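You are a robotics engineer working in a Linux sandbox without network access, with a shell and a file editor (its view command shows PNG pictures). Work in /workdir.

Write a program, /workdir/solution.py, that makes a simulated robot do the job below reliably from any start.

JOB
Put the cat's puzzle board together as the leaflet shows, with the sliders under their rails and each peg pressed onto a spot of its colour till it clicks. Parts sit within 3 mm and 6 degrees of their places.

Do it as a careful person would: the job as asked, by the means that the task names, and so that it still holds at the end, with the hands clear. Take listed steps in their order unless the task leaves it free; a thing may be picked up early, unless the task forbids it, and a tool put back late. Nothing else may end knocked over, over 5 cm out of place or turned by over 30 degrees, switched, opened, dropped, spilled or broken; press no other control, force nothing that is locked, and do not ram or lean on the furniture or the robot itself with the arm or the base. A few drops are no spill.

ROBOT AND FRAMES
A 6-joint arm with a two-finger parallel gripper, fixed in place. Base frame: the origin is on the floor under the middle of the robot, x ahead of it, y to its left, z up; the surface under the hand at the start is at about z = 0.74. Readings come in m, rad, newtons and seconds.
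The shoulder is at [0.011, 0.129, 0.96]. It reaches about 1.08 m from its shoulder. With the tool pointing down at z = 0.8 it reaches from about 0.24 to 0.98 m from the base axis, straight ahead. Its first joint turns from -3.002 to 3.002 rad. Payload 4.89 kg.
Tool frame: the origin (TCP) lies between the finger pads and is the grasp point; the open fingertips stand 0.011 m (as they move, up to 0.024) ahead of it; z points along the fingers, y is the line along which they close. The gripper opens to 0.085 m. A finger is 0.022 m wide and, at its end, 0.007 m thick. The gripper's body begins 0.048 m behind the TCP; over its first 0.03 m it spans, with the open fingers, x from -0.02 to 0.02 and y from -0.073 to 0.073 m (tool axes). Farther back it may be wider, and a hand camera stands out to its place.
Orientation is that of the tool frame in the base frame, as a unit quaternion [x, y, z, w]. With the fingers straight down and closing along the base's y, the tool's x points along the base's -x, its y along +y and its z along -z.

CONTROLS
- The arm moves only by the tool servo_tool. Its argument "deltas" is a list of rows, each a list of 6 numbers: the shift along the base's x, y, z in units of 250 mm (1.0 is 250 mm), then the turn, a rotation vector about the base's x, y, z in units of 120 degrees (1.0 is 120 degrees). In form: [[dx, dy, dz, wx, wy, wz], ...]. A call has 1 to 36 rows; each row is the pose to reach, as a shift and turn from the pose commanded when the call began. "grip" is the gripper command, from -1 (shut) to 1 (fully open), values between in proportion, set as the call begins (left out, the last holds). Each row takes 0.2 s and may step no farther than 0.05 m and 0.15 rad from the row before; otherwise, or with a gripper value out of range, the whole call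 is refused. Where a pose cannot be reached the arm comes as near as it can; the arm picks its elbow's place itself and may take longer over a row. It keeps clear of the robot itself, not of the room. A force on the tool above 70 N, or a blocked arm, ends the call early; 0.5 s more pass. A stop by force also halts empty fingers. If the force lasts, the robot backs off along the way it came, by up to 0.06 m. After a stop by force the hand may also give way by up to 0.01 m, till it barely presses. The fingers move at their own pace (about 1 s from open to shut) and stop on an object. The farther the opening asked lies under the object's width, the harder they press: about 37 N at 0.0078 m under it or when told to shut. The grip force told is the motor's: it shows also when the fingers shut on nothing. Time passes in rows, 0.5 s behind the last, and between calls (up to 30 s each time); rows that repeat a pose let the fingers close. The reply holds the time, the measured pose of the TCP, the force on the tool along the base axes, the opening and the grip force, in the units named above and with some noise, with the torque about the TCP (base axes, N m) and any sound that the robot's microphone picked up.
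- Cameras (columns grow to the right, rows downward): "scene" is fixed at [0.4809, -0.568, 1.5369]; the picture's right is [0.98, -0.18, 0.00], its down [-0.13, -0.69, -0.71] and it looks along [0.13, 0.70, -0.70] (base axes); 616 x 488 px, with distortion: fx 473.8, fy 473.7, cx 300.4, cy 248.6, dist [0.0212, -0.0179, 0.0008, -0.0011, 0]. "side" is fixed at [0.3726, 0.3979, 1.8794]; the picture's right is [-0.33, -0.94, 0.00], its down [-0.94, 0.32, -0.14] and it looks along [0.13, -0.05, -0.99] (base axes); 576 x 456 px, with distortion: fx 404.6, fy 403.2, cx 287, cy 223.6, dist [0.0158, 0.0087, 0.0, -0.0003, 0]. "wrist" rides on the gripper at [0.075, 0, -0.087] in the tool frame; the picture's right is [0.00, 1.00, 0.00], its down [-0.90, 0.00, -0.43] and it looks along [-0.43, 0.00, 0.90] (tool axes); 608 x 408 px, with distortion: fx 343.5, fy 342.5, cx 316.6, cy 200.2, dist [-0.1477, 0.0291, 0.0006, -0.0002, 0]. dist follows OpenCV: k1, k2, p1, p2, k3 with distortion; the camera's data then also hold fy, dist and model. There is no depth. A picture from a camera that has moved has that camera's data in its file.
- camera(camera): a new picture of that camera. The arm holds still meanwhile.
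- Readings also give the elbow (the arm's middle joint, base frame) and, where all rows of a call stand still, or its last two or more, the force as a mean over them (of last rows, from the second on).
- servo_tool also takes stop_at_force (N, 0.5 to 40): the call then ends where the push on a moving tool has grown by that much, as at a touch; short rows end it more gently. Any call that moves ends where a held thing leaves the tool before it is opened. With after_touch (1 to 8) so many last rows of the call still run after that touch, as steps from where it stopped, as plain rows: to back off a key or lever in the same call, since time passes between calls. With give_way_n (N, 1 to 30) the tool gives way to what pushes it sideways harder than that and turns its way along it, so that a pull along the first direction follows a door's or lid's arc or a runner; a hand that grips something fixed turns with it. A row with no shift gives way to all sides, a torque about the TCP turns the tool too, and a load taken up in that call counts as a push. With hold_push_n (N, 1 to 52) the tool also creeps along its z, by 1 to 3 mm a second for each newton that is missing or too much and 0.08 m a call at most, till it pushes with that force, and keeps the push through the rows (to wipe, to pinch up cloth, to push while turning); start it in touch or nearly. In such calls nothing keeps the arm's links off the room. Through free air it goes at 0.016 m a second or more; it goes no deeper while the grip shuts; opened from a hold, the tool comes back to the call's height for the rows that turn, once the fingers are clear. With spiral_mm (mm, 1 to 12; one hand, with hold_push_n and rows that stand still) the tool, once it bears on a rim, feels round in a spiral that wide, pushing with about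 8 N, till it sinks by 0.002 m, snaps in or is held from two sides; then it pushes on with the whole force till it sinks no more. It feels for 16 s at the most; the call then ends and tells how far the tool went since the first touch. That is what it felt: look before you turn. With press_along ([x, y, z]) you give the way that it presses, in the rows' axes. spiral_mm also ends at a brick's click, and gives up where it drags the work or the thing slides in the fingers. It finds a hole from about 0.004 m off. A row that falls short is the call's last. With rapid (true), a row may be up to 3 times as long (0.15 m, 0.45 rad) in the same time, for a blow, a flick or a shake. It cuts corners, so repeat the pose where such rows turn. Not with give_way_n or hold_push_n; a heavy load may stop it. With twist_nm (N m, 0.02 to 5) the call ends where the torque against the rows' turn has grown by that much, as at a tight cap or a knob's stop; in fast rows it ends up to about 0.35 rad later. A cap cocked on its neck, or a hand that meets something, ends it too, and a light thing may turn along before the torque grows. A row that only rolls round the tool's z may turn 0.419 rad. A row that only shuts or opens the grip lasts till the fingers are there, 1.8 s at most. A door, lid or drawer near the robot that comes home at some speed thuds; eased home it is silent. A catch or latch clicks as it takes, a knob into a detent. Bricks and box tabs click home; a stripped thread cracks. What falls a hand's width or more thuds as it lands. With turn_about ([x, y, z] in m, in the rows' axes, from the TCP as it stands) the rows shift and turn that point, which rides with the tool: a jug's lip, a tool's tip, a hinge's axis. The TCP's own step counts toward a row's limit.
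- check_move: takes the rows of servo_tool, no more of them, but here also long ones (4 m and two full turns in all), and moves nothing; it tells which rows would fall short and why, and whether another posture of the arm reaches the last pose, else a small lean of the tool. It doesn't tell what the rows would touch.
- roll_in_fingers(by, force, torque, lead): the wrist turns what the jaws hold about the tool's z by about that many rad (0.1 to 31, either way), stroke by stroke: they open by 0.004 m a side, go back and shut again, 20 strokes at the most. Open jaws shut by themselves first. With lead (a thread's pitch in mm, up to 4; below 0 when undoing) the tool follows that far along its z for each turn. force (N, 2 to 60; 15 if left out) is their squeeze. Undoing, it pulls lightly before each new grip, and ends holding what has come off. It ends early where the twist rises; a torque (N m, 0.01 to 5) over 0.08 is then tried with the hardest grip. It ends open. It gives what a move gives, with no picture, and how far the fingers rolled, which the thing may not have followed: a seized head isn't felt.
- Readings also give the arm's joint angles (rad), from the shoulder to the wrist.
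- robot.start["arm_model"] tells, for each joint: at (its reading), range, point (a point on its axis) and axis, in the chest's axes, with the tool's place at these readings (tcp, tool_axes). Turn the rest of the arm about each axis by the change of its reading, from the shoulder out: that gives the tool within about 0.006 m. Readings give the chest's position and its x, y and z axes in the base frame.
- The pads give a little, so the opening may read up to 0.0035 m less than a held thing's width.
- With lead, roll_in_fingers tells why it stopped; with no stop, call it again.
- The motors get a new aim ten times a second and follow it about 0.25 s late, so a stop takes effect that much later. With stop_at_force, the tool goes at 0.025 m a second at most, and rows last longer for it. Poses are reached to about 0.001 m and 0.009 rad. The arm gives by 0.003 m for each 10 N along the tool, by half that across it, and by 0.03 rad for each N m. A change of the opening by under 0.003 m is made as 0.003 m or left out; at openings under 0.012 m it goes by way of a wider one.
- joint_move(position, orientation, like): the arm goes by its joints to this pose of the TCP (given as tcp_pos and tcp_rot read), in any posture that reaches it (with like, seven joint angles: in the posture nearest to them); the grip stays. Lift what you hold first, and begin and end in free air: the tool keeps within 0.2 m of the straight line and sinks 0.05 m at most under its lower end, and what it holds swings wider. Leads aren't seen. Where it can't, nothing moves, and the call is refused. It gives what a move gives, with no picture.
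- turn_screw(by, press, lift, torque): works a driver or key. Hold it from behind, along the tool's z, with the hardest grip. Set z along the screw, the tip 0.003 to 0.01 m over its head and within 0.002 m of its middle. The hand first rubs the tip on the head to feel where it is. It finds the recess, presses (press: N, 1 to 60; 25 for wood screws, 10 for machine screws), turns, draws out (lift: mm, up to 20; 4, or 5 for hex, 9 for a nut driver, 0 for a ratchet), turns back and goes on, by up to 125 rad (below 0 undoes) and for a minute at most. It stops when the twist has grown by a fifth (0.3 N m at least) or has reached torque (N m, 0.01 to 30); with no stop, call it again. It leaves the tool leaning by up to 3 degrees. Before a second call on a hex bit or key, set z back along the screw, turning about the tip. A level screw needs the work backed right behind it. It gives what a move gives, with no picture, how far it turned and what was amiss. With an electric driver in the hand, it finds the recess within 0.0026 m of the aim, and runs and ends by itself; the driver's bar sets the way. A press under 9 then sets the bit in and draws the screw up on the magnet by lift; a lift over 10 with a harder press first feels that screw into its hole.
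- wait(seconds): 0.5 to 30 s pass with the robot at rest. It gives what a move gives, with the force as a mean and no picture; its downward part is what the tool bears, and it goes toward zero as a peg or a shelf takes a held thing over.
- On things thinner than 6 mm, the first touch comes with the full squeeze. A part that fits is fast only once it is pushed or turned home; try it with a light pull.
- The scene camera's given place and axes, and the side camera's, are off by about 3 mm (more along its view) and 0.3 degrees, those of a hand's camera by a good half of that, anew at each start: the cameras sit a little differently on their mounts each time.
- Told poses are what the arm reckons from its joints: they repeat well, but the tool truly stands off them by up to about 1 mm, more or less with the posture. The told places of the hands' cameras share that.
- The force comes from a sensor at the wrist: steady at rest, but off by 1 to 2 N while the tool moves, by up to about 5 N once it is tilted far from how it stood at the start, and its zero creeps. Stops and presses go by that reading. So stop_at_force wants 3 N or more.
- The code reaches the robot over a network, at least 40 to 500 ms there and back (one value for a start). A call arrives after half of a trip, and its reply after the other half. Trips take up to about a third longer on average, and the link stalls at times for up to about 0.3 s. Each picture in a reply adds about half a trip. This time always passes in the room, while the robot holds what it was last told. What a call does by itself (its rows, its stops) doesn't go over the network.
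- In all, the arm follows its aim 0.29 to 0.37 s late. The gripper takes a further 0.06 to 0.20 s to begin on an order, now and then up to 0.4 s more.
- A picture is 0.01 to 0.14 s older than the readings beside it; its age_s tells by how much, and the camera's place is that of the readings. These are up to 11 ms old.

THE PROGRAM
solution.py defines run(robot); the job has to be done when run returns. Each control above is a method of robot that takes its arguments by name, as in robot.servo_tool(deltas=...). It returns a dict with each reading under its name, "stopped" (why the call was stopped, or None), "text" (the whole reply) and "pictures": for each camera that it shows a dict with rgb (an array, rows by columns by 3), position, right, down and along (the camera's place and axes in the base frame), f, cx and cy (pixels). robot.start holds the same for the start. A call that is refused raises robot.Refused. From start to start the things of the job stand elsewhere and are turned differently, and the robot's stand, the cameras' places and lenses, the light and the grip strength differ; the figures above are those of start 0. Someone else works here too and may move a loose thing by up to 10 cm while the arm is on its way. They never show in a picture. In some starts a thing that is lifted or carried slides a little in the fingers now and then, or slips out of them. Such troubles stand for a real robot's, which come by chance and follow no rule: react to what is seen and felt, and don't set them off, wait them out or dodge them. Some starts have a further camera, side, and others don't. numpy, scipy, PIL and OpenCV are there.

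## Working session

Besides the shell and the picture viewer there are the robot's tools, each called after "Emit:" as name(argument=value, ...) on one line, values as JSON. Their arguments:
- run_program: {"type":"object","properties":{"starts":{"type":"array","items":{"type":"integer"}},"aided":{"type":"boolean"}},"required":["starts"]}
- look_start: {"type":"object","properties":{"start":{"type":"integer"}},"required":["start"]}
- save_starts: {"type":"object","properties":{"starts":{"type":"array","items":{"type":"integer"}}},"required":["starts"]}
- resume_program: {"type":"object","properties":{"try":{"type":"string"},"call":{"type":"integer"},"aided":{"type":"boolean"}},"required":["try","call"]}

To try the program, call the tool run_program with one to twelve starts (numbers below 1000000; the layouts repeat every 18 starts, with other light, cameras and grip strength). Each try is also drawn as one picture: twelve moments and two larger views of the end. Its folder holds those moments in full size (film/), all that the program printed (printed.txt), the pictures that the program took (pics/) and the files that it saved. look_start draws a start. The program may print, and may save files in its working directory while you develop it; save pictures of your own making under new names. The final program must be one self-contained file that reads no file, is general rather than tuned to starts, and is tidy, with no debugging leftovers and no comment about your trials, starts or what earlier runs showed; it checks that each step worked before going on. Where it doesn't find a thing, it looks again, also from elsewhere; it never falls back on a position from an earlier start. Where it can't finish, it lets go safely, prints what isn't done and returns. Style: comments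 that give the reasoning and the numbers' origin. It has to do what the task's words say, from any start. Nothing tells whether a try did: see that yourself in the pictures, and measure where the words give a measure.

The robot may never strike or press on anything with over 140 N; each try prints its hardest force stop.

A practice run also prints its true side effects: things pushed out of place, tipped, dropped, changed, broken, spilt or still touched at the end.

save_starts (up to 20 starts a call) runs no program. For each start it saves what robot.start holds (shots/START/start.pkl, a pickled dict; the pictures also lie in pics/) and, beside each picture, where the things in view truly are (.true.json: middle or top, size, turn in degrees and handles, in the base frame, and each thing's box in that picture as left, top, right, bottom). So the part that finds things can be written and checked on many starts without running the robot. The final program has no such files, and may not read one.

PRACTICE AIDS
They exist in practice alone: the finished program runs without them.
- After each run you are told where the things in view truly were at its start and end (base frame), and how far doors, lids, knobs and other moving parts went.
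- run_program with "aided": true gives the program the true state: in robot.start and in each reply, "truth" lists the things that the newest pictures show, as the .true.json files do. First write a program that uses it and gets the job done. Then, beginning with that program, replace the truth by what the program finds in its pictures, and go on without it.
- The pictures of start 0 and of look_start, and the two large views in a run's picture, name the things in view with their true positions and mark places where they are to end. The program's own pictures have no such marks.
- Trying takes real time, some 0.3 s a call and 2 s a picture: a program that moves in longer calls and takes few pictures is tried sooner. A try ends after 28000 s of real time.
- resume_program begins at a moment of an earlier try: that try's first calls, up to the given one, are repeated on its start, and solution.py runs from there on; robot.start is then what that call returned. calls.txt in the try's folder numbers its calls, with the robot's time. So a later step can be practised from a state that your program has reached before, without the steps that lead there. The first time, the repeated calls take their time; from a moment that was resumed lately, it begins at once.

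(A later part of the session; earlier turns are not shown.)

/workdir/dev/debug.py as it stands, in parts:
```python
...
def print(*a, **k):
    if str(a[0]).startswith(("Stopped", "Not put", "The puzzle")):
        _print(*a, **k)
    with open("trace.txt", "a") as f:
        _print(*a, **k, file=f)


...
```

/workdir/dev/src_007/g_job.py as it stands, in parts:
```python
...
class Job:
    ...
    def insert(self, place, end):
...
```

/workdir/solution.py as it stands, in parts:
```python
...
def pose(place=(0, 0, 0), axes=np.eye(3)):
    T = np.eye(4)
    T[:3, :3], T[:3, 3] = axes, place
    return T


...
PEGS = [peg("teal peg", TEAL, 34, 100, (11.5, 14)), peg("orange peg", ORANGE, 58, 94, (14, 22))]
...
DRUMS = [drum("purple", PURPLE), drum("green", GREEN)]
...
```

View /workdir/dev/v/ends_021.png

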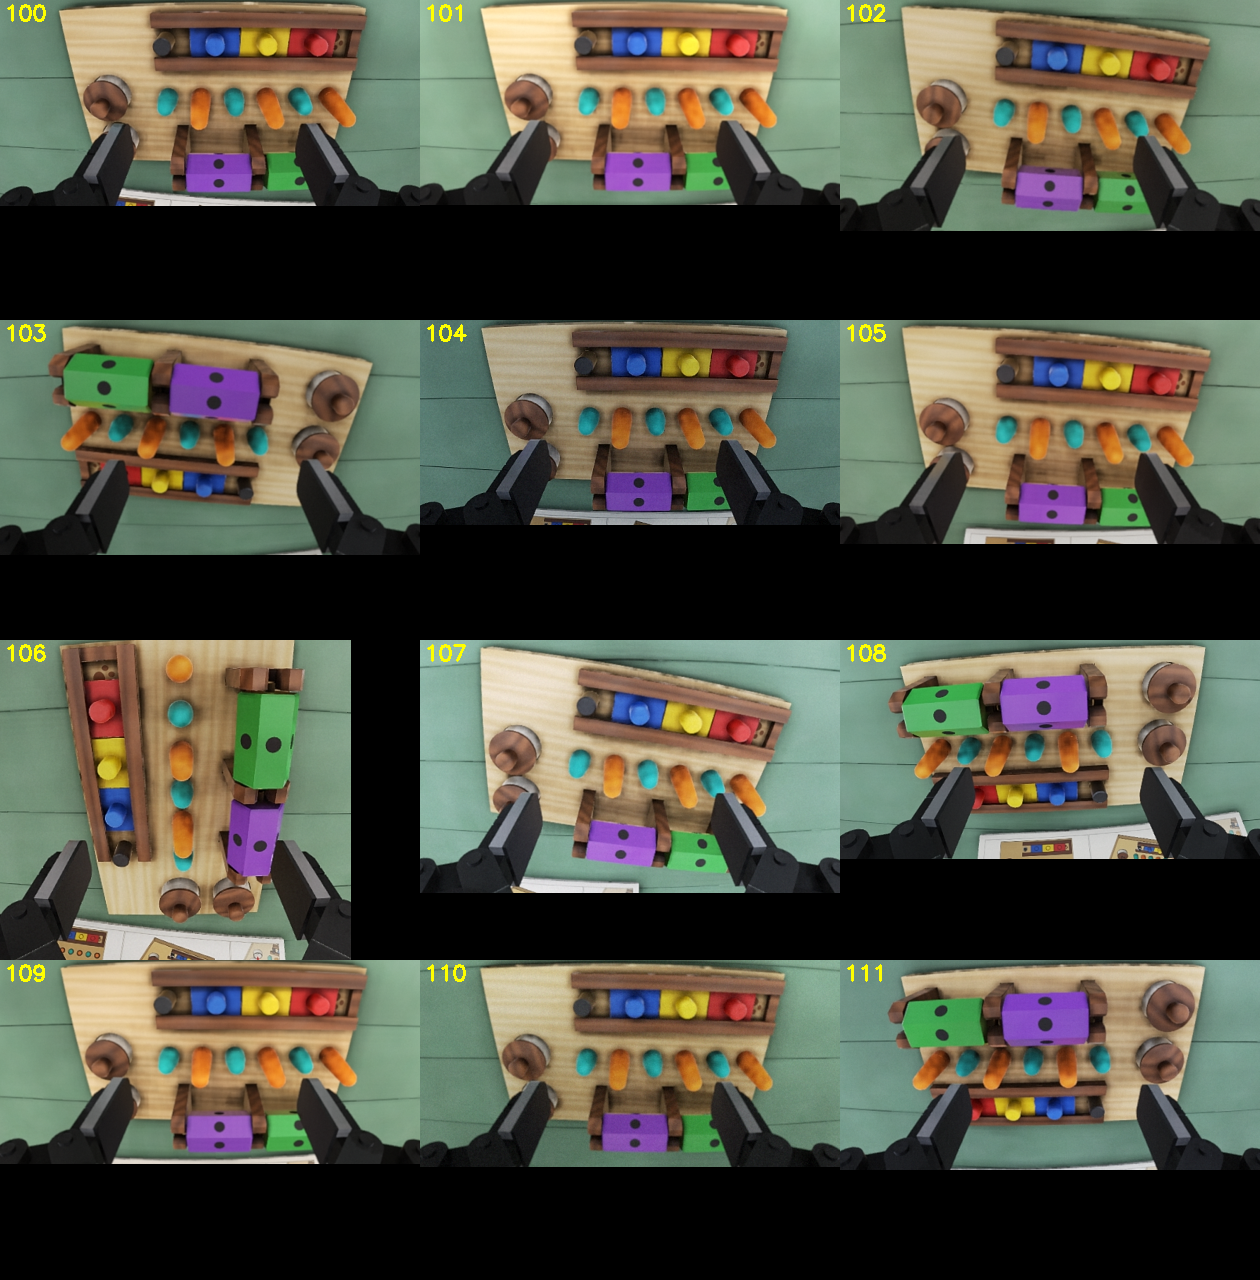

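```bash
cd /workdir/dev; cat > meas.py <<'EOF'
import sys,numpy as np
sys.path.insert(0,'/workdir')
import solution as S
# per start: board x y yaw | red yellow blue pin 3 uprights green purple cup cover cup cover orange teal (x y, mm)
K=[*S.SLIDERS,S.PIN,*[S.UPRIGHT]*3,S.DRUMS[1],S.DRUMS[0],S.CUP,S.COVER,S.CUP,S.COVER,S.PEGS[1],S.PEGS[0]]
for l in open(sys.argv[1]):
    v=np.array(l.split(),float); P=v[4:].reshape(-1,2)-v[1:3]; best=None
    for a in np.radians(v[3]+np.linspace(-.5,.5,11)):   # the yaw is told to a whole degree only
        Q=P@np.array([[np.cos(a),-np.sin(a)],[np.sin(a),np.cos(a)]])
        e=np.array([min(np.linalg.norm(q-p.pose[:2,3]*1000) for p in S.PLACES if p.kind is k) for q,k in zip(Q,K)])
        if best is None or (e**2).sum()<(best**2).sum(): best=e
    print(int(v[0]),'worst %.1f mm (%s)'%(best.max(),K[best.argmax()].name),'sliders',best[:3].round(1))
EOF
cat > t021.txt <<'EOF'
100 790 3 -89 725 106 726 56 726 5 726 -46 853 132 853 50 854 -32 853 92 854 10 853 -114 789 -114 789 -114 854 -114 791 64 791 101
101 840 50 -90 776 154 776 103 776 53 776 2 904 178 904 14 904 96 904 136 903 54 903 -68 838 -68 838 -68 902 -68 842 111 842 0
102 759 -63 -95 704 46 700 -5 695 -56 691 -105 827 -23 835 59 820 -104 831 18 824 -64 747 -181 810 -186 810 -187 747 -181 774 72 763 -39
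103 723 -52 84 776 -162 781 -112 786 -61 792 -12 646 -173 663 -10 654 -91 649 -132 659 -51 674 71 675 71 739 65 738 65 723 -39 711 -149
104 840 76 -90 777 180 777 130 777 78 776 28 904 121 905 203 904 39 904 163 903 81 902 -42 902 -43 838 -42 838 -42 843 211 842 100
105 774 44 -94 717 151 714 100 711 50 708 0 836 4 846 167 841 85 843 126 838 44 829 -78 829 -79 765 -74 764 -74 785 178 778 67
106 761 42 2 659 -25 710 -23 760 -22 810 -20 795 108 631 103 713 105 672 103 754 105 877 107 878 43 878 43 877 107 626 40 811 46
107 668 13 -99 622 125 613 75 606 25 597 -24 752 129 739 48 726 -33 745 88 731 8 647 -103 710 -114 710 -114 647 -103 680 73 662 -36
108 753 276 93 823 176 820 226 816 277 813 328 696 144 687 308 691 226 694 185 688 266 685 390 747 393 748 393 684 390 754 215 748 325
109 808 105 -90 744 209 744 158 744 107 744 56 872 69 872 233 872 151 873 192 873 111 870 -12 807 -12 806 -12 870 -12 810 166 810 203
110 813 63 -91 751 168 750 117 749 66 748 16 876 26 879 190 878 108 878 149 876 67 873 -56 874 -56 809 -55 809 -55 817 198 814 13
111 839 45 92 906 -55 905 -5 903 45 902 95 777 -3 775 79 780 -85 778 -44 776 38 774 161 774 160 837 163 838 163 842 -90 841 -53
EOF
python meas.py t021.txt; md5sum ../solution.py
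```

```text
100 worst 1.3 mm (green drum) sliders [0.5 1.1 0.5]
101 worst 1.4 mm (purple drum) sliders [0.8 0.3 0.8]
102 worst 1.2 mm (orange peg) sliders [0.7 0.2 1. ]
103 worst 1.3 mm (cover) sliders [0.7 0.7 0.4]
104 worst 1.2 mm (yellow slider) sliders [0.7 1.2 1.1]
105 worst 1.5 mm (cover) sliders [0.2 0.9 0.8]
106 worst 1.1 mm (cover) sliders [0.6 0.5 0.6]
107 worst 1.0 mm (purple drum) sliders [0.5 0.5 1. ]
108 worst 1.9 mm (purple drum) sliders [0.8 1.2 1.2]
109 worst 1.3 mm (purple drum) sliders [0.9 0.4 0.1]
110 worst 1.1 mm (purple drum) sliders [0.9 0.3 0.2]
111 worst 1.2 mm (cover) sliders [1.1 0.6 0.1]
1518cccc5e0b817831933c9651832e8b  ../solution.py
```

Emit:
run_program(starts=[112,113,114,115,116,117,2018,3019,40020,51021,612022,723023])

```text
start 112: the program ran to its end; ended at 743 s after 401 calls; force stops 0; side effects: none; picture: runs/022_start112/film.png
truly, at the start (base frame, m): puzzle board middle [0.686, -0.153, 0.758], turned -173.0 degrees; red slider middle [0.722, -0.556, 0.753], turned 112.0 degrees; yellow slider middle [0.589, -0.572, 0.753], turned 167.0 degrees; blue slider middle [0.687, -0.429, 0.753], turned -69.0 degrees; stop pin middle [0.576, -0.307, 0.761], turned 130.0 degrees; notched upright middle [0.569, 0.137, 0.782], turned 151.0 degrees; notched upright middle [0.487, -0.026, 0.782], turned -18.0 degrees; notched upright middle [0.822, 0.193, 0.782], turned -29.0 degrees; green treat drum middle [0.864, 0.069, 0.759], turned 8.0 degrees; purple treat drum middle [0.716, 0.047, 0.759], turned -4.0 degrees; treat cup middle [0.585, 0.046, 0.758], turned -94.0 degrees; cup cover middle [0.503, -0.375, 0.755], turned -82.0 degrees; treat cup middle [0.619, 0.208, 0.758], turned -72.0 degrees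; cup cover middle [0.651, -0.344, 0.755], turned -125.0 degrees; tall orange peg middle [0.576, -0.506, 0.75], turned -14.0 degrees; short teal peg middle [0.891, -0.509, 0.75], turned 122.0 degrees
truly, at the end (base frame, m): puzzle board middle [0.687, -0.152, 0.758], turned -173.0 degrees; red slider middle [0.782, -0.076, 0.777], turned -173.0 degrees; yellow slider middle [0.732, -0.082, 0.777], turned -173.0 degrees; blue slider middle [0.681, -0.088, 0.777], turned 7.0 degrees; stop pin middle [0.632, -0.094, 0.768], turned 151.0 degrees; notched upright middle [0.569, 0.137, 0.782], turned 151.0 degrees; notched upright middle [0.487, -0.026, 0.782], turned -18.0 degrees; notched upright middle [0.822, 0.193, 0.782], turned -29.0 degrees; green treat drum middle [0.864, 0.069, 0.759], turned 8.0 degrees; purple treat drum middle [0.716, 0.047, 0.759], turned -4.0 degrees; treat cup middle [0.585, 0.046, 0.758], turned -94.0 degrees; cup cover middle [0.503, -0.375, 0.755], turned -82.0 degrees; treat cup middle [0.619, 0.208, 0.758], turned -72.0 degrees; cup cover middle [0.651, -0.344, 0.755], turned -125.0 degrees; tall orange peg middle [0.576, -0.506, 0.75], turned -14.0 degrees; short teal peg middle [0.784, -0.143, 0.781], turned -118.0 degrees
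Setback: the jaws didn't get the teal peg
Setback: no teal peg can be got at
Setback: no teal peg can be got at
Setback: no teal peg can be got at
Setback: no teal peg can be got at
Setback: no teal peg can be got at
Setback: no teal peg can be got at
Setback: no teal peg can be got at
Setback: no teal peg can be got at
Setback: no teal peg can be got at
Setback: no teal peg can be got at
Setback: no teal peg can be got at
Setback: no teal peg can be got at
Setback: no teal peg can be got at
Stopped: too many setbacks
Not put in: teal peg, orange peg, orange peg, orange peg, upright, upright, upright, purple drum, green drum, cup, cup, cover, cover

start 113: the program ran to its end; ended at 1029 s after 617 calls; force stops 0; side effects: none; picture: runs/022_start113/film.png
truly, at the start (base frame, m): puzzle board middle [0.824, 0.171, 0.758], turned -94.0 degrees; red slider middle [0.911, -0.336, 0.753], turned -116.0 degrees; yellow slider middle [0.677, -0.057, 0.753], turned -18.0 degrees; blue slider middle [0.811, -0.241, 0.753], turned -102.0 degrees; stop pin middle [0.634, 0.209, 0.761], turned 89.0 degrees; notched upright middle [0.913, 0.569, 0.782], turned 122.0 degrees; notched upright middle [0.78, 0.441, 0.782], turned -124.0 degrees; notched upright middle [0.735, 0.524, 0.782], turned -155.0 degrees; green treat drum middle [0.702, 0.604, 0.759], turned 32.0 degrees; purple treat drum middle [0.988, 0.471, 0.759], turned -120.0 degrees; treat cup middle [0.643, 0.363, 0.758], turned -87.0 degrees; cup cover middle [0.66, 0.139, 0.755], turned 151.0 degrees; treat cup middle [0.713, 0.45, 0.758], turned -20.0 degrees; cup cover middle [1.002, -0.128, 0.755], turned -76.0 degrees; tall orange peg middle [0.994, 0.117, 0.75], turned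 -49.0 degrees; short teal peg middle [0.826, -0.343, 0.75], turned 88.0 degrees
truly, at the end (base frame, m): puzzle board middle [0.825, 0.172, 0.758], turned -94.0 degrees; red slider middle [0.768, 0.278, 0.777], turned -94.0 degrees; yellow slider middle [0.764, 0.228, 0.777], turned -93.0 degrees; blue slider middle [0.761, 0.178, 0.777], turned -94.0 degrees; stop pin middle [0.758, 0.128, 0.768], turned 85.0 degrees; notched upright middle [0.892, 0.213, 0.789], turned 86.0 degrees; notched upright middle [0.898, 0.295, 0.789], turned -94.0 degrees; notched upright middle [0.887, 0.131, 0.789], turned 86.0 degrees; green treat drum middle [0.895, 0.254, 0.82], turned 86.0 degrees; purple treat drum middle [0.89, 0.172, 0.819], turned -94.0 degrees; treat cup middle [0.815, 0.054, 0.765], turned -106.0 degrees; cup cover middle [0.879, 0.049, 0.791], turned 146.0 degrees; treat cup middle [0.88, 0.049, 0.765], turned -54.0 degrees; cup cover middle [0.814, 0.053, 0.791], turned -65.0 degrees; tall orange peg middle [0.836, 0.306, 0.793], turned -112.0 degrees; short teal peg middle [0.829, 0.195, 0.781], turned -64.0 degrees
The puzzle is put together.

start 114: the program ran to its end; ended at 1216 s after 701 calls; force stops 0; side effects: none; picture: runs/022_start114/film.png
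truly, at the start (base frame, m): puzzle board middle [0.74, 0.05, 0.758], turned -90.0 degrees; red slider middle [0.594, -0.448, 0.753], turned -37.0 degrees; yellow slider middle [0.565, -0.152, 0.753], turned 79.0 degrees; blue slider middle [0.699, -0.392, 0.753], turned -145.0 degrees; stop pin middle [0.664, -0.152, 0.761], turned 146.0 degrees; notched upright middle [0.595, 0.131, 0.782], turned -63.0 degrees; notched upright middle [0.584, 0.372, 0.782], turned 79.0 degrees; notched upright middle [0.675, 0.463, 0.782], turned 68.0 degrees; green treat drum middle [0.762, 0.511, 0.759], turned -89.0 degrees; purple treat drum middle [0.559, -0.011, 0.759], turned 35.0 degrees; treat cup middle [0.566, 0.262, 0.758], turned -167.0 degrees; cup cover middle [0.619, -0.31, 0.755], turned -30.0 degrees; treat cup middle [0.697, 0.3, 0.758], turned -20.0 degrees; cup cover middle [1.045, -0.236, 0.755], turned 149.0 degrees; tall orange peg middle [0.748, -0.278, 0.75], turned -4.0 degrees; short teal peg middle [0.523, -0.218, 0.75], turned 95.0 degrees
truly, at the end (base frame, m): puzzle board middle [0.74, 0.051, 0.758], turned -90.0 degrees; red slider middle [0.676, 0.156, 0.777], turned -89.0 degrees; yellow slider middle [0.676, 0.104, 0.777], turned 90.0 degrees; blue slider middle [0.676, 0.054, 0.777], turned -89.0 degrees; stop pin middle [0.677, 0.003, 0.768], turned 161.0 degrees; notched upright middle [0.804, 0.179, 0.789], turned -90.0 degrees; notched upright middle [0.804, 0.098, 0.789], turned 90.0 degrees; notched upright middle [0.804, 0.015, 0.789], turned 90.0 degrees; green treat drum middle [0.804, 0.139, 0.819], turned -90.0 degrees; purple treat drum middle [0.805, 0.058, 0.819], turned -90.0 degrees; treat cup middle [0.739, -0.066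, 0.765], turned 164.0 degrees; cup cover middle [0.803, -0.066, 0.791], turned -2.0 degrees; treat cup middle [0.803, -0.066, 0.765], turned -50.0 degrees; cup cover middle [0.739, -0.066, 0.791], turned 120.0 degrees; tall orange peg middle [0.743, 0.038, 0.793], turned 14.0 degrees; short teal peg middle [0.742, 0.075, 0.781], turned -3.0 degrees
Setback: stopped in row 2: the held thing left the tool; the commanded pose is now the measured one
Setback: stopped in row 19: the held thing left the tool; the commanded pose is now the measured one
Setback: stopped in row 11: the held thing left the tool; the commanded pose is now the measured one
Setback: stopped in row 7: the held thing left the tool; the commanded pose is now the measured one
The puzzle is put together.

start 115: the program ran to its end; ended at 1185 s after 670 calls; force stops 0; side effects: none; picture: runs/022_start115/film.png
truly, at the start (base frame, m): puzzle board middle [0.853, 0.006, 0.758], turned -89.0 degrees; red slider middle [0.648, -0.333, 0.753], turned 13.0 degrees; yellow slider middle [0.647, -0.246, 0.753], turned -139.0 degrees; blue slider middle [0.731, -0.268, 0.753], turned 162.0 degrees; stop pin middle [0.691, 0.042, 0.761], turned -69.0 degrees; notched upright middle [0.821, 0.351, 0.782], turned 165.0 degrees; notched upright middle [0.79, 0.477, 0.782], turned -129.0 degrees; notched upright middle [0.941, 0.374, 0.782], turned -50.0 degrees; green treat drum middle [0.742, 0.24, 0.759], turned -74.0 degrees; purple treat drum middle [0.962, 0.284, 0.759], turned -87.0 degrees; treat cup middle [0.657, 0.331, 0.758], turned -144.0 degrees; cup cover middle [0.825, -0.235, 0.755], turned 33.0 degrees; treat cup middle [0.706, 0.435, 0.758], turned -88.0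 degrees; cup cover middle [0.691, -0.108, 0.755], turned -46.0 degrees; tall orange peg middle [0.943, -0.304, 0.75], turned 4.0 degrees; short teal peg middle [0.743, -0.343, 0.75], turned 117.0 degrees
truly, at the end (base frame, m): puzzle board middle [0.852, 0.006, 0.758], turned -89.0 degrees; red slider middle [0.785, 0.109, 0.777], turned 91.0 degrees; yellow slider middle [0.788, 0.059, 0.777], turned -89.0 degrees; blue slider middle [0.787, 0.008, 0.777], turned 91.0 degrees; stop pin middle [0.789, -0.043, 0.768], turned -68.0 degrees; notched upright middle [0.914, 0.135, 0.789], turned 91.0 degrees; notched upright middle [0.917, -0.029, 0.789], turned -89.0 degrees; notched upright middle [0.915, 0.053, 0.789], turned -89.0 degrees; green treat drum middle [0.914, 0.094, 0.819], turned -89.0 degrees; purple treat drum middle [0.915, 0.012, 0.82], turned 91.0 degrees; treat cup middle [0.917, -0.11, 0.765], turned -173.0 degrees; cup cover middle [0.916, -0.11, 0.791], turned 49.0 degrees; treat cup middle [0.853, -0.111, 0.765], turned -132.0 degrees; cup cover middle [0.853, -0.111, 0.791], turned -45.0 degrees; tall orange peg middle [0.853, 0.067, 0.793], turned 124.0 degrees; short teal peg middle [0.854, 0.03, 0.781], turned -37.0 degrees
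Setback: stopped in row 8: the held thing left the tool; the commanded pose is now the measured one
Setback: stopped in row 2: the held thing left the tool; the commanded pose is now the measured one
The puzzle is put together.

start 116: the program ran to its end; ended at 894 s after 386 calls; force stops 0; side effects: none; picture: runs/022_start116/film.png
truly, at the start (base frame, m): puzzle board middle [0.849, 0.036, 0.758], turned -94.0 degrees; red slider middle [0.752, -0.304, 0.753], turned -113.0 degrees; yellow slider middle [0.587, -0.381, 0.753], turned 120.0 degrees; blue slider middle [0.669, -0.35, 0.753], turned 165.0 degrees; stop pin middle [0.614, -0.081, 0.761], turned -91.0 degrees; notched upright middle [0.678, 0.2, 0.782], turned 61.0 degrees; notched upright middle [0.959, 0.456, 0.782], turned -8.0 degrees; notched upright middle [0.903, 0.325, 0.782], turned 50.0 degrees; green treat drum middle [0.685, 0.451, 0.759], turned 60.0 degrees; purple treat drum middle [0.878, 0.417, 0.759], turned 83.0 degrees; treat cup middle [0.57, 0.162, 0.758], turned -167.0 degrees; cup cover middle [0.832, -0.238, 0.755], turned 57.0 degrees; treat cup middle [0.768, 0.348, 0.758], turned -167.0 degrees; cup cover middle [1.026, -0.228, 0.755], turned -155.0 degrees; tall orange peg middle [0.678, -0.107, 0.75], turned -156.0 degrees; short teal peg middle [0.747, -0.184, 0.75], turned -54.0 degrees
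truly, at the end (base frame, m): puzzle board middle [0.849, 0.036, 0.758], turned -94.0 degrees; red slider middle [0.792, 0.144, 0.777], turned -95.0 degrees; yellow slider middle [0.587, -0.381, 0.753], turned 120.0 degrees; blue slider middle [0.669, -0.35, 0.753], turned 165.0 degrees; stop pin middle [0.614, -0.081, 0.761], turned -91.0 degrees; notched upright middle [0.678, 0.2, 0.782], turned 61.0 degrees; notched upright middle [0.959, 0.456, 0.782], turned -8.0 degrees; notched upright middle [0.903, 0.325, 0.782], turned 50.0 degrees; green treat drum middle [0.685, 0.451, 0.759], turned 60.0 degrees; purple treat drum middle [0.878, 0.417, 0.759], turned 83.0 degrees; treat cup middle [0.57, 0.162, 0.758], turned -167.0 degrees; cup cover middle [0.832, -0.238, 0.755], turned 57.0 degrees; treat cup middle [0.768, 0.348, 0.758], turned -167.0 degrees; cup cover middle [1.026, -0.228, 0.755], turned -155.0 degrees; tall orange peg middle [0.678, -0.107, 0.75], turned -156.0 degrees; short teal peg middle [0.747, -0.184, 0.75], turned -54.0 degrees
Setback: no yellow slider can be found
Setback: no yellow slider can be found
Setback: no yellow slider can be found
Setback: no yellow slider can be found
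Setback: no yellow slider can be found
Setback: no yellow slider can be found
Setback: no yellow slider can be found
Setback: no yellow slider can be found
Setback: no yellow slider can be found
Setback: no yellow slider can be found
Setback: no yellow slider can be found
Setback: no yellow slider can be found
Setback: no yellow slider can be found
Stopped: too many setbacks
Not put in: yellow slider, blue slider, stop pin, teal peg, teal peg, teal peg, orange peg, orange peg, orange peg, upright, upright, upright, purple drum, green drum, cup, cup, cover, cover

start 117: the program ran to its end; ended at 1156 s after 608 calls; force stops 0; side effects: none; picture: runs/022_start117/film.png
truly, at the start (base frame, m): puzzle board middle [0.838, 0.084, 0.758], turned -89.0 degrees; red slider middle [1.044, -0.3, 0.753], turned 95.0 degrees; yellow slider middle [0.764, -0.403, 0.753], turned 171.0 degrees; blue slider middle [0.975, -0.371, 0.753], turned -18.0 degrees; stop pin middle [0.637, 0.163, 0.761], turned -179.0 degrees; notched upright middle [0.766, 0.322, 0.782], turned 30.0 degrees; notched upright middle [0.974, 0.092, 0.782], turned 178.0 degrees; notched upright middle [0.972, 0.281, 0.782], turned -54.0 degrees; green treat drum middle [0.668, 0.384, 0.759], turned 107.0 degrees; purple treat drum middle [0.694, 0.544, 0.759], turned -35.0 degrees; treat cup middle [0.949, 0.346, 0.758], turned 79.0 degrees; cup cover middle [0.835, -0.238, 0.755], turned -121.0 degrees; treat cup middle [0.669, 0.222, 0.758], turned 151.0 degrees; cup cover middle [0.655, 0.088, 0.755], turned -116.0 degrees; tall orange peg middle [0.746, -0.319, 0.75], turned 76.0 degrees; short teal peg middle [0.779, -0.156, 0.75], turned 50.0 degrees
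truly, at the end (base frame, m): puzzle board middle [0.835, 0.088, 0.758], turned -88.0 degrees; red slider middle [0.768, 0.191, 0.777], turned 92.0 degrees; yellow slider middle [0.77, 0.141, 0.777], turned -88.0 degrees; blue slider middle [0.772, 0.09, 0.777], turned 92.0 degrees; stop pin middle [0.773, 0.038, 0.768], turned 172.0 degrees; notched upright middle [0.901, 0.055, 0.789], turned 92.0 degrees; notched upright middle [0.895, 0.218, 0.789], turned -87.0 degrees; notched upright middle [0.898, 0.136, 0.789], turned -88.0 degrees; green treat drum middle [0.897, 0.178, 0.819], turned 92.0 degrees; purple treat drum middle [0.9, 0.096, 0.819], turned -88.0 degrees; treat cup middle [0.902, -0.027, 0.765], turned 67.0 degrees; cup cover middle [0.902, -0.026, 0.791], turned -104.0 degrees; treat cup middle [0.838, -0.029, 0.765], turned 122.0 degrees; cup cover middle [0.838, -0.028, 0.791], turned -129.0 degrees; tall orange peg middle [0.838, 0.075, 0.793], turned -86.0 degrees; short teal peg middle [0.834, 0.186, 0.781], turned 180.0 degrees
Setback: the fingers met something on the way to the orange peg
The puzzle is put together.

start 2018: the program ran to its end; ended at 993 s after 587 calls; force stops 0; side effects: none; picture: runs/022_start2018/film.png
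truly, at the start (base frame, m): puzzle board middle [0.82, 0.062, 0.758], turned -91.0 degrees; red slider middle [0.777, -0.257, 0.753], turned 59.0 degrees; yellow slider middle [0.699, -0.19, 0.753], turned -97.0 degrees; blue slider middle [0.704, -0.464, 0.753], turned 59.0 degrees; stop pin middle [0.93, -0.215, 0.761], turned -120.0 degrees; notched upright middle [0.647, 0.291, 0.782], turned -87.0 degrees; notched upright middle [0.938, 0.305, 0.782], turned -64.0 degrees; notched upright middle [1.023, 0.248, 0.782], turned 118.0 degrees; green treat drum middle [0.841, 0.345, 0.759], turned 30.0 degrees; purple treat drum middle [0.645, 0.056, 0.759], turned -119.0 degrees; treat cup middle [0.903, 0.446, 0.758], turned -178.0 degrees; cup cover middle [0.8, -0.161, 0.755], turned -128.0 degrees; treat cup middle [0.672, 0.437, 0.758], turned 175.0 degrees; cup cover middle [0.871, -0.512, 0.755], turned 176.0 degrees; tall orange peg middle [0.995, -0.057, 0.75], turned -51.0 degrees; short teal peg middle [0.657, -0.288, 0.75], turned -125.0 degrees
truly, at the end (base frame, m): puzzle board middle [0.82, 0.061, 0.758], turned -91.0 degrees; red slider middle [0.758, 0.166, 0.777], turned 89.0 degrees; yellow slider middle [0.757, 0.115, 0.777], turned -91.0 degrees; blue slider middle [0.756, 0.065, 0.777], turned 88.0 degrees; stop pin middle [0.755, 0.015, 0.768], turned -106.0 degrees; notched upright middle [0.883, 0.024, 0.789], turned -91.0 degrees; notched upright middle [0.887, 0.188, 0.789], turned -91.0 degrees; notched upright middle [0.885, 0.106, 0.789], turned 89.0 degrees; green treat drum middle [0.887, 0.146, 0.82], turned 89.0 degrees; purple treat drum middle [0.885, 0.065, 0.82], turned 89.0 degrees; treat cup middle [0.88, -0.058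, 0.765], turned 152.0 degrees; cup cover middle [0.88, -0.058, 0.791], turned -114.0 degrees; treat cup middle [0.816, -0.057, 0.765], turned 130.0 degrees; cup cover middle [0.815, -0.056, 0.791], turned -171.0 degrees; tall orange peg middle [0.825, 0.196, 0.793], turned -131.0 degrees; short teal peg middle [0.821, 0.011, 0.781], turned 162.0 degrees
Setback: the jaws didn't get the orange peg
The puzzle is put together.

start 3019: the program ran to its end; ended at 1128 s after 649 calls; force stops 0; side effects: none; picture: runs/022_start3019/film.png
truly, at the start (base frame, m): puzzle board middle [0.724, -0.053, 0.758], turned 84.0 degrees; red slider middle [0.699, -0.288, 0.753], turned 8.0 degrees; yellow slider middle [0.604, -0.316, 0.753], turned -105.0 degrees; blue slider middle [0.742, -0.523, 0.753], turned 107.0 degrees; stop pin middle [0.651, 0.168, 0.761], turned -85.0 degrees; notched upright middle [0.82, 0.159, 0.782], turned 150.0 degrees; notched upright middle [0.81, 0.311, 0.782], turned 116.0 degrees; notched upright middle [0.641, 0.236, 0.782], turned 139.0 degrees; green treat drum middle [0.706, 0.311, 0.759], turned -81.0 degrees; purple treat drum middle [0.937, 0.347, 0.759], turned 17.0 degrees; treat cup middle [0.784, 0.24, 0.758], turned 65.0 degrees; cup cover middle [1.053, -0.366, 0.755], turned 179.0 degrees; treat cup middle [0.722, 0.426, 0.758], turned -111.0 degrees; cup cover middle [0.912, -0.488, 0.755], turned -129.0 degrees; tall orange peg middle [0.677, -0.407, 0.75], turned 95.0 degrees; short teal peg middle [0.867, -0.303, 0.75], turned 149.0 degrees
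truly, at the end (base frame, m): puzzle board middle [0.727, -0.053, 0.758], turned 84.0 degrees; red slider middle [0.78, -0.16, 0.777], turned 85.0 degrees; yellow slider middle [0.785, -0.11, 0.777], turned -96.0 degrees; blue slider middle [0.791, -0.06, 0.777], turned 85.0 degrees; stop pin middle [0.796, -0.012, 0.768], turned -74.0 degrees; notched upright middle [0.65, -0.174, 0.789], turned 84.0 degrees; notched upright middle [0.667, -0.011, 0.789], turned 84.0 degrees; notched upright middle [0.658, -0.092, 0.789], turned 84.0 degrees; green treat drum middle [0.654, -0.132, 0.819], turned 85.0 degrees; purple treat drum middle [0.663, -0.053, 0.819], turned -96.0 degrees; treat cup middle [0.677, 0.071, 0.765], turned 45.0 degrees; cup cover middle [0.678, 0.072, 0.791], turned -171.0 degrees; treat cup middle [0.741, 0.065, 0.765], turned -146.0 degrees; cup cover middle [0.741, 0.064, 0.791], turned -72.0 degrees; tall orange peg middle [0.726, -0.04, 0.793], turned -113.0 degrees; short teal peg middle [0.715, -0.15, 0.781], turned -57.0 degrees
Setback: the jaws didn't get the yellow slider
Setback: stopped in row 6: the held thing left the tool; the commanded pose is now the measured one
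The puzzle is put together.

start 40020: the program ran to its end; ended at 1157 s after 675 calls; force stops 0; side effects: none; picture: runs/022_start40020/film.png
truly, at the start (base frame, m): puzzle board middle [0.74, 0.05, 0.758], turned -90.0 degrees; red slider middle [0.594, -0.448, 0.753], turned -37.0 degrees; yellow slider middle [0.565, -0.152, 0.753], turned 79.0 degrees; blue slider middle [0.699, -0.391, 0.753], turned -145.0 degrees; stop pin middle [0.664, -0.152, 0.761], turned 146.0 degrees; notched upright middle [0.595, 0.131, 0.782], turned -63.0 degrees; notched upright middle [0.584, 0.372, 0.782], turned 79.0 degrees; notched upright middle [0.675, 0.463, 0.782], turned 68.0 degrees; green treat drum middle [0.762, 0.511, 0.759], turned -89.0 degrees; purple treat drum middle [0.559, -0.011, 0.759], turned 35.0 degrees; treat cup middle [0.566, 0.262, 0.758], turned -167.0 degrees; cup cover middle [0.619, -0.31, 0.755], turned -30.0 degrees; treat cup middle [0.697, 0.3, 0.758], turned -20.0 degrees; cup cover middle [1.045, -0.235, 0.755], turned 149.0 degrees; tall orange peg middle [0.748, -0.278, 0.75], turned -4.0 degrees; short teal peg middle [0.523, -0.218, 0.75], turned 95.0 degrees
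truly, at the end (base frame, m): puzzle board middle [0.738, 0.05, 0.758], turned -90.0 degrees; red slider middle [0.675, 0.155, 0.777], turned -90.0 degrees; yellow slider middle [0.675, 0.104, 0.777], turned 88.0 degrees; blue slider middle [0.675, 0.053, 0.777], turned -90.0 degrees; stop pin middle [0.675, 0.002, 0.768], turned 159.0 degrees; notched upright middle [0.803, 0.178, 0.789], turned -90.0 degrees; notched upright middle [0.803, 0.096, 0.789], turned 90.0 degrees; notched upright middle [0.803, 0.014, 0.789], turned 90.0 degrees; green treat drum middle [0.802, 0.137, 0.82], turned -90.0 degrees; purple treat drum middle [0.803, 0.056, 0.819], turned -90.0 degrees; treat cup middle [0.736, -0.068, 0.765], turned 165.0 degrees; cup cover middle [0.801, -0.067, 0.791], turned -1.0 degrees; treat cup middle [0.801, -0.067, 0.765], turned -50.0 degrees; cup cover middle [0.737, -0.067, 0.791], turned 135.0 degrees; tall orange peg middle [0.74, 0.037, 0.793], turned 86.0 degrees; short teal peg middle [0.741, 0.074, 0.781], turned 12.0 degrees
Setback: the jaws didn't get the blue slider
Setback: the teal peg has shifted in the jaws
Setback: stopped in row 8: the held thing left the tool; the commanded pose is now the measured one
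The puzzle is put together.

start 51021: the program ran to its end; ended at 1500 s after 754 calls; force stops 0; side effects: cpuz peg5 on the floor; cpuz cup1 on the floor; picture: runs/022_start51021/film.png
truly, at the start (base frame, m): puzzle board middle [0.838, 0.084, 0.758], turned -89.0 degrees; red slider middle [1.044, -0.3, 0.753], turned 95.0 degrees; yellow slider middle [0.764, -0.404, 0.753], turned 171.0 degrees; blue slider middle [0.975, -0.371, 0.753], turned -18.0 degrees; stop pin middle [0.637, 0.163, 0.761], turned -179.0 degrees; notched upright middle [0.766, 0.322, 0.782], turned 30.0 degrees; notched upright middle [0.974, 0.092, 0.782], turned 178.0 degrees; notched upright middle [0.972, 0.281, 0.782], turned -54.0 degrees; green treat drum middle [0.668, 0.384, 0.759], turned 107.0 degrees; purple treat drum middle [0.694, 0.544, 0.759], turned -35.0 degrees; treat cup middle [0.949, 0.346, 0.758], turned 79.0 degrees; cup cover middle [0.835, -0.238, 0.755], turned -121.0 degrees; treat cup middle [0.669, 0.221, 0.758], turned 151.0 degrees; cup cover middle [0.655, 0.087, 0.755], turned -116.0 degrees; tall orange peg middle [0.746, -0.319, 0.75], turned 76.0 degrees; short teal peg middle [0.779, -0.156, 0.75], turned 50.0 degrees
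truly, at the end (base frame, m): puzzle board middle [0.904, -0.027, 0.768], turned 1.0 degrees; red slider middle [0.788, -0.096, 0.78], turned -179.0 degrees; yellow slider middle [0.839, -0.095, 0.78], turned 1.0 degrees; blue slider middle [0.892, -0.094, 0.78], turned -179.0 degrees; stop pin middle [0.953, -0.091, 0.771], turned -131.0 degrees; notched upright middle [0.807, 0.345, 0.747], turned 35.0 degrees; notched upright middle [0.974, 0.099, 0.782], turned -179.0 degrees; notched upright middle [0.998, 0.236, 0.747], turned -53.0 degrees; green treat drum middle [0.668, 0.384, 0.759], turned 107.0 degrees; purple treat drum middle [0.694, 0.544, 0.759], turned -35.0 degrees; treat cup middle [0.949, 0.346, 0.758], turned 79.0 degrees; cup cover middle [0.835, -0.238, 0.755], turned -121.0 degrees; treat cup middle [0.651, 0.243, 0.018], turned -161.0 degrees; cup cover middle [0.655, 0.087, 0.755], turned -116.0 degrees; tall orange peg middle [0.746, -0.319, 0.75], turned 76.0 degrees; short teal peg middle [0.806, -0.03, 0.792], turned -165.0 degrees
Setback: stopped in row 10: the held thing left the tool; the commanded pose is now the measured one
Setback: the teal peg has missed its stud
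Setback: the board is no longer where it was
Setback: the board is no longer where it was
Setback: the board is no longer where it was
Setback: the board is no longer where it was
Setback: stopped in row 15: the held thing left the tool; the commanded pose is now the measured one
Setback: the board is no longer where it was
Setback: the board is no longer where it was
Setback: the board is no longer where it was
Setback: the board is no longer where it was
Setback: the board is no longer where it was
Setback: the board is no longer where it was
Setback: the board is no longer where it was
Setback: the board is no longer where it was
Setback: the board is no longer where it was
Setback: the board is no longer where it was
Setback: the board is no longer where it was
Setback: the board is no longer where it was
Setback: the board is no longer where it was
Setback: the board is no longer where it was
Setback: the board is no longer where it was
Setback: the board is no longer where it was
Setback: the board is no longer where it was
Setback: the board is no longer where it was
Stopped: too many setbacks
Not put in: teal peg, orange peg, orange peg, orange peg, upright, upright, upright, purple drum, green drum, cup, cup, cover, cover

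start 612022: the program ran to its end; ended at 867 s after 430 calls; force stops 0; side effects: none; picture: runs/022_start612022/film.png
truly, at the start (base frame, m): puzzle board middle [0.686, -0.153, 0.758], turned -173.0 degrees; red slider middle [0.722, -0.556, 0.753], turned 112.0 degrees; yellow slider middle [0.589, -0.572, 0.753], turned 167.0 degrees; blue slider middle [0.687, -0.429, 0.753], turned -69.0 degrees; stop pin middle [0.576, -0.307, 0.761], turned 130.0 degrees; notched upright middle [0.569, 0.137, 0.782], turned 151.0 degrees; notched upright middle [0.487, -0.026, 0.782], turned -18.0 degrees; notched upright middle [0.822, 0.193, 0.782], turned -29.0 degrees; green treat drum middle [0.864, 0.069, 0.759], turned 8.0 degrees; purple treat drum middle [0.716, 0.047, 0.759], turned -4.0 degrees; treat cup middle [0.585, 0.046, 0.758], turned -94.0 degrees; cup cover middle [0.503, -0.375, 0.755], turned -82.0 degrees; treat cup middle [0.619, 0.208, 0.758], turned -72.0 degrees; cup cover middle [0.651, -0.344, 0.755], turned -125.0 degrees; tall orange peg middle [0.576, -0.506, 0.75], turned -14.0 degrees; short teal peg middle [0.891, -0.509, 0.75], turned 122.0 degrees
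truly, at the end (base frame, m): puzzle board middle [0.688, -0.155, 0.758], turned -173.0 degrees; red slider middle [0.781, -0.08, 0.777], turned -172.0 degrees; yellow slider middle [0.731, -0.086, 0.777], turned -173.0 degrees; blue slider middle [0.681, -0.092, 0.777], turned 7.0 degrees; stop pin middle [0.632, -0.098, 0.768], turned 152.0 degrees; notched upright middle [0.569, 0.137, 0.782], turned 151.0 degrees; notched upright middle [0.487, -0.026, 0.782], turned -18.0 degrees; notched upright middle [0.822, 0.193, 0.782], turned -29.0 degrees; green treat drum middle [0.864, 0.069, 0.759], turned 8.0 degrees; purple treat drum middle [0.716, 0.047, 0.759], turned -4.0 degrees; treat cup middle [0.585, 0.046, 0.758], turned -94.0 degrees; cup cover middle [0.503, -0.375, 0.755], turned -82.0 degrees; treat cup middle [0.619, 0.208, 0.758], turned -72.0 degrees; cup cover middle [0.651, -0.344, 0.755], turned -125.0 degrees; tall orange peg middle [0.576, -0.506, 0.75], turned -14.0 degrees; short teal peg middle [0.785, -0.145, 0.781], turned -111.0 degrees
Setback: the blue slider doesn't sit in its place
Setback: the jaws didn't get the teal peg
Setback: no teal peg can be got at
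Setback: no teal peg can be got at
Setback: no teal peg can be got at
Setback: no teal peg can be got at
Setback: no teal peg can be got at
Setback: no teal peg can be got at
Setback: no teal peg can be got at
Setback: no teal peg can be got at
Setback: no teal peg can be got at
Setback: no teal peg can be got at
Setback: no teal peg can be got at
Setback: no teal peg can be got at
Setback: no teal peg can be got at
Stopped: too many setbacks
Not put in: teal peg, orange peg, orange peg, orange peg, upright, upright, upright, purple drum, green drum, cup, cup, cover, cover

start 723023: the program ran to its end; ended at 1317 s after 715 calls; force stops 0; side effects: none; picture: runs/022_start723023/film.png
truly, at the start (base frame, m): puzzle board middle [0.672, 0.011, 0.758], turned -100.0 degrees; red slider middle [0.572, -0.602, 0.753], turned -9.0 degrees; yellow slider middle [0.481, -0.232, 0.753], turned 71.0 degrees; blue slider middle [0.827, -0.325, 0.753], turned 94.0 degrees; stop pin middle [0.743, -0.351, 0.761], turned 134.0 degrees; notched upright middle [0.614, 0.228, 0.782], turned 100.0 degrees; notched upright middle [0.676, 0.351, 0.782], turned -57.0 degrees; notched upright middle [0.897, 0.373, 0.782], turned 5.0 degrees; green treat drum middle [0.89, 0.156, 0.759], turned 45.0 degrees; purple treat drum middle [0.494, 0.11, 0.759], turned 113.0 degrees; treat cup middle [0.551, 0.338, 0.758], turned -81.0 degrees; cup cover middle [0.708, -0.269, 0.755], turned -127.0 degrees; treat cup middle [0.545, 0.247, 0.758], turned -97.0 degrees; cup cover middle [0.644, -0.444, 0.755], turned 104.0 degrees; tall orange peg middle [0.624, -0.24, 0.75], turned -30.0 degrees; short teal peg middle [0.831, -0.429, 0.75], turned -167.0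 degrees
truly, at the end (base frame, m): puzzle board middle [0.727, -0.043, 0.758], turned 9.0 degrees; red slider middle [0.651, -0.119, 0.777], turned -172.0 degrees; yellow slider middle [0.701, -0.111, 0.777], turned -172.0 degrees; blue slider middle [0.75, -0.104, 0.777], turned -172.0 degrees; stop pin middle [0.784, -0.099, 0.768], turned -102.0 degrees; notched upright middle [0.591, 0.002, 0.789], turned 9.0 degrees; notched upright middle [0.672, 0.013, 0.789], turned -171.0 degrees; notched upright middle [0.753, 0.026, 0.789], turned 9.0 degrees; green treat drum middle [0.632, 0.008, 0.819], turned 8.0 degrees; purple treat drum middle [0.713, 0.019, 0.819], turned -172.0 degrees; treat cup middle [0.845, -0.027, 0.765], turned -133.0 degrees; cup cover middle [0.834, 0.036, 0.791], turned -104.0 degrees; treat cup middle [0.834, 0.036, 0.765], turned -118.0 degrees; cup cover middle [0.844, -0.028, 0.791], turned 143.0 degrees; tall orange peg middle [0.593, -0.061, 0.793], turned -109.0 degrees; short teal peg middle [0.703, -0.044, 0.781], turned -21.0 degrees
Setback: the teal peg has missed its stud
Setback: the board is no longer where it was
Setback: the board is no longer where it was
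Setback: the board is no longer where it was
Setback: the board is no longer where it was
The puzzle is put together.
```

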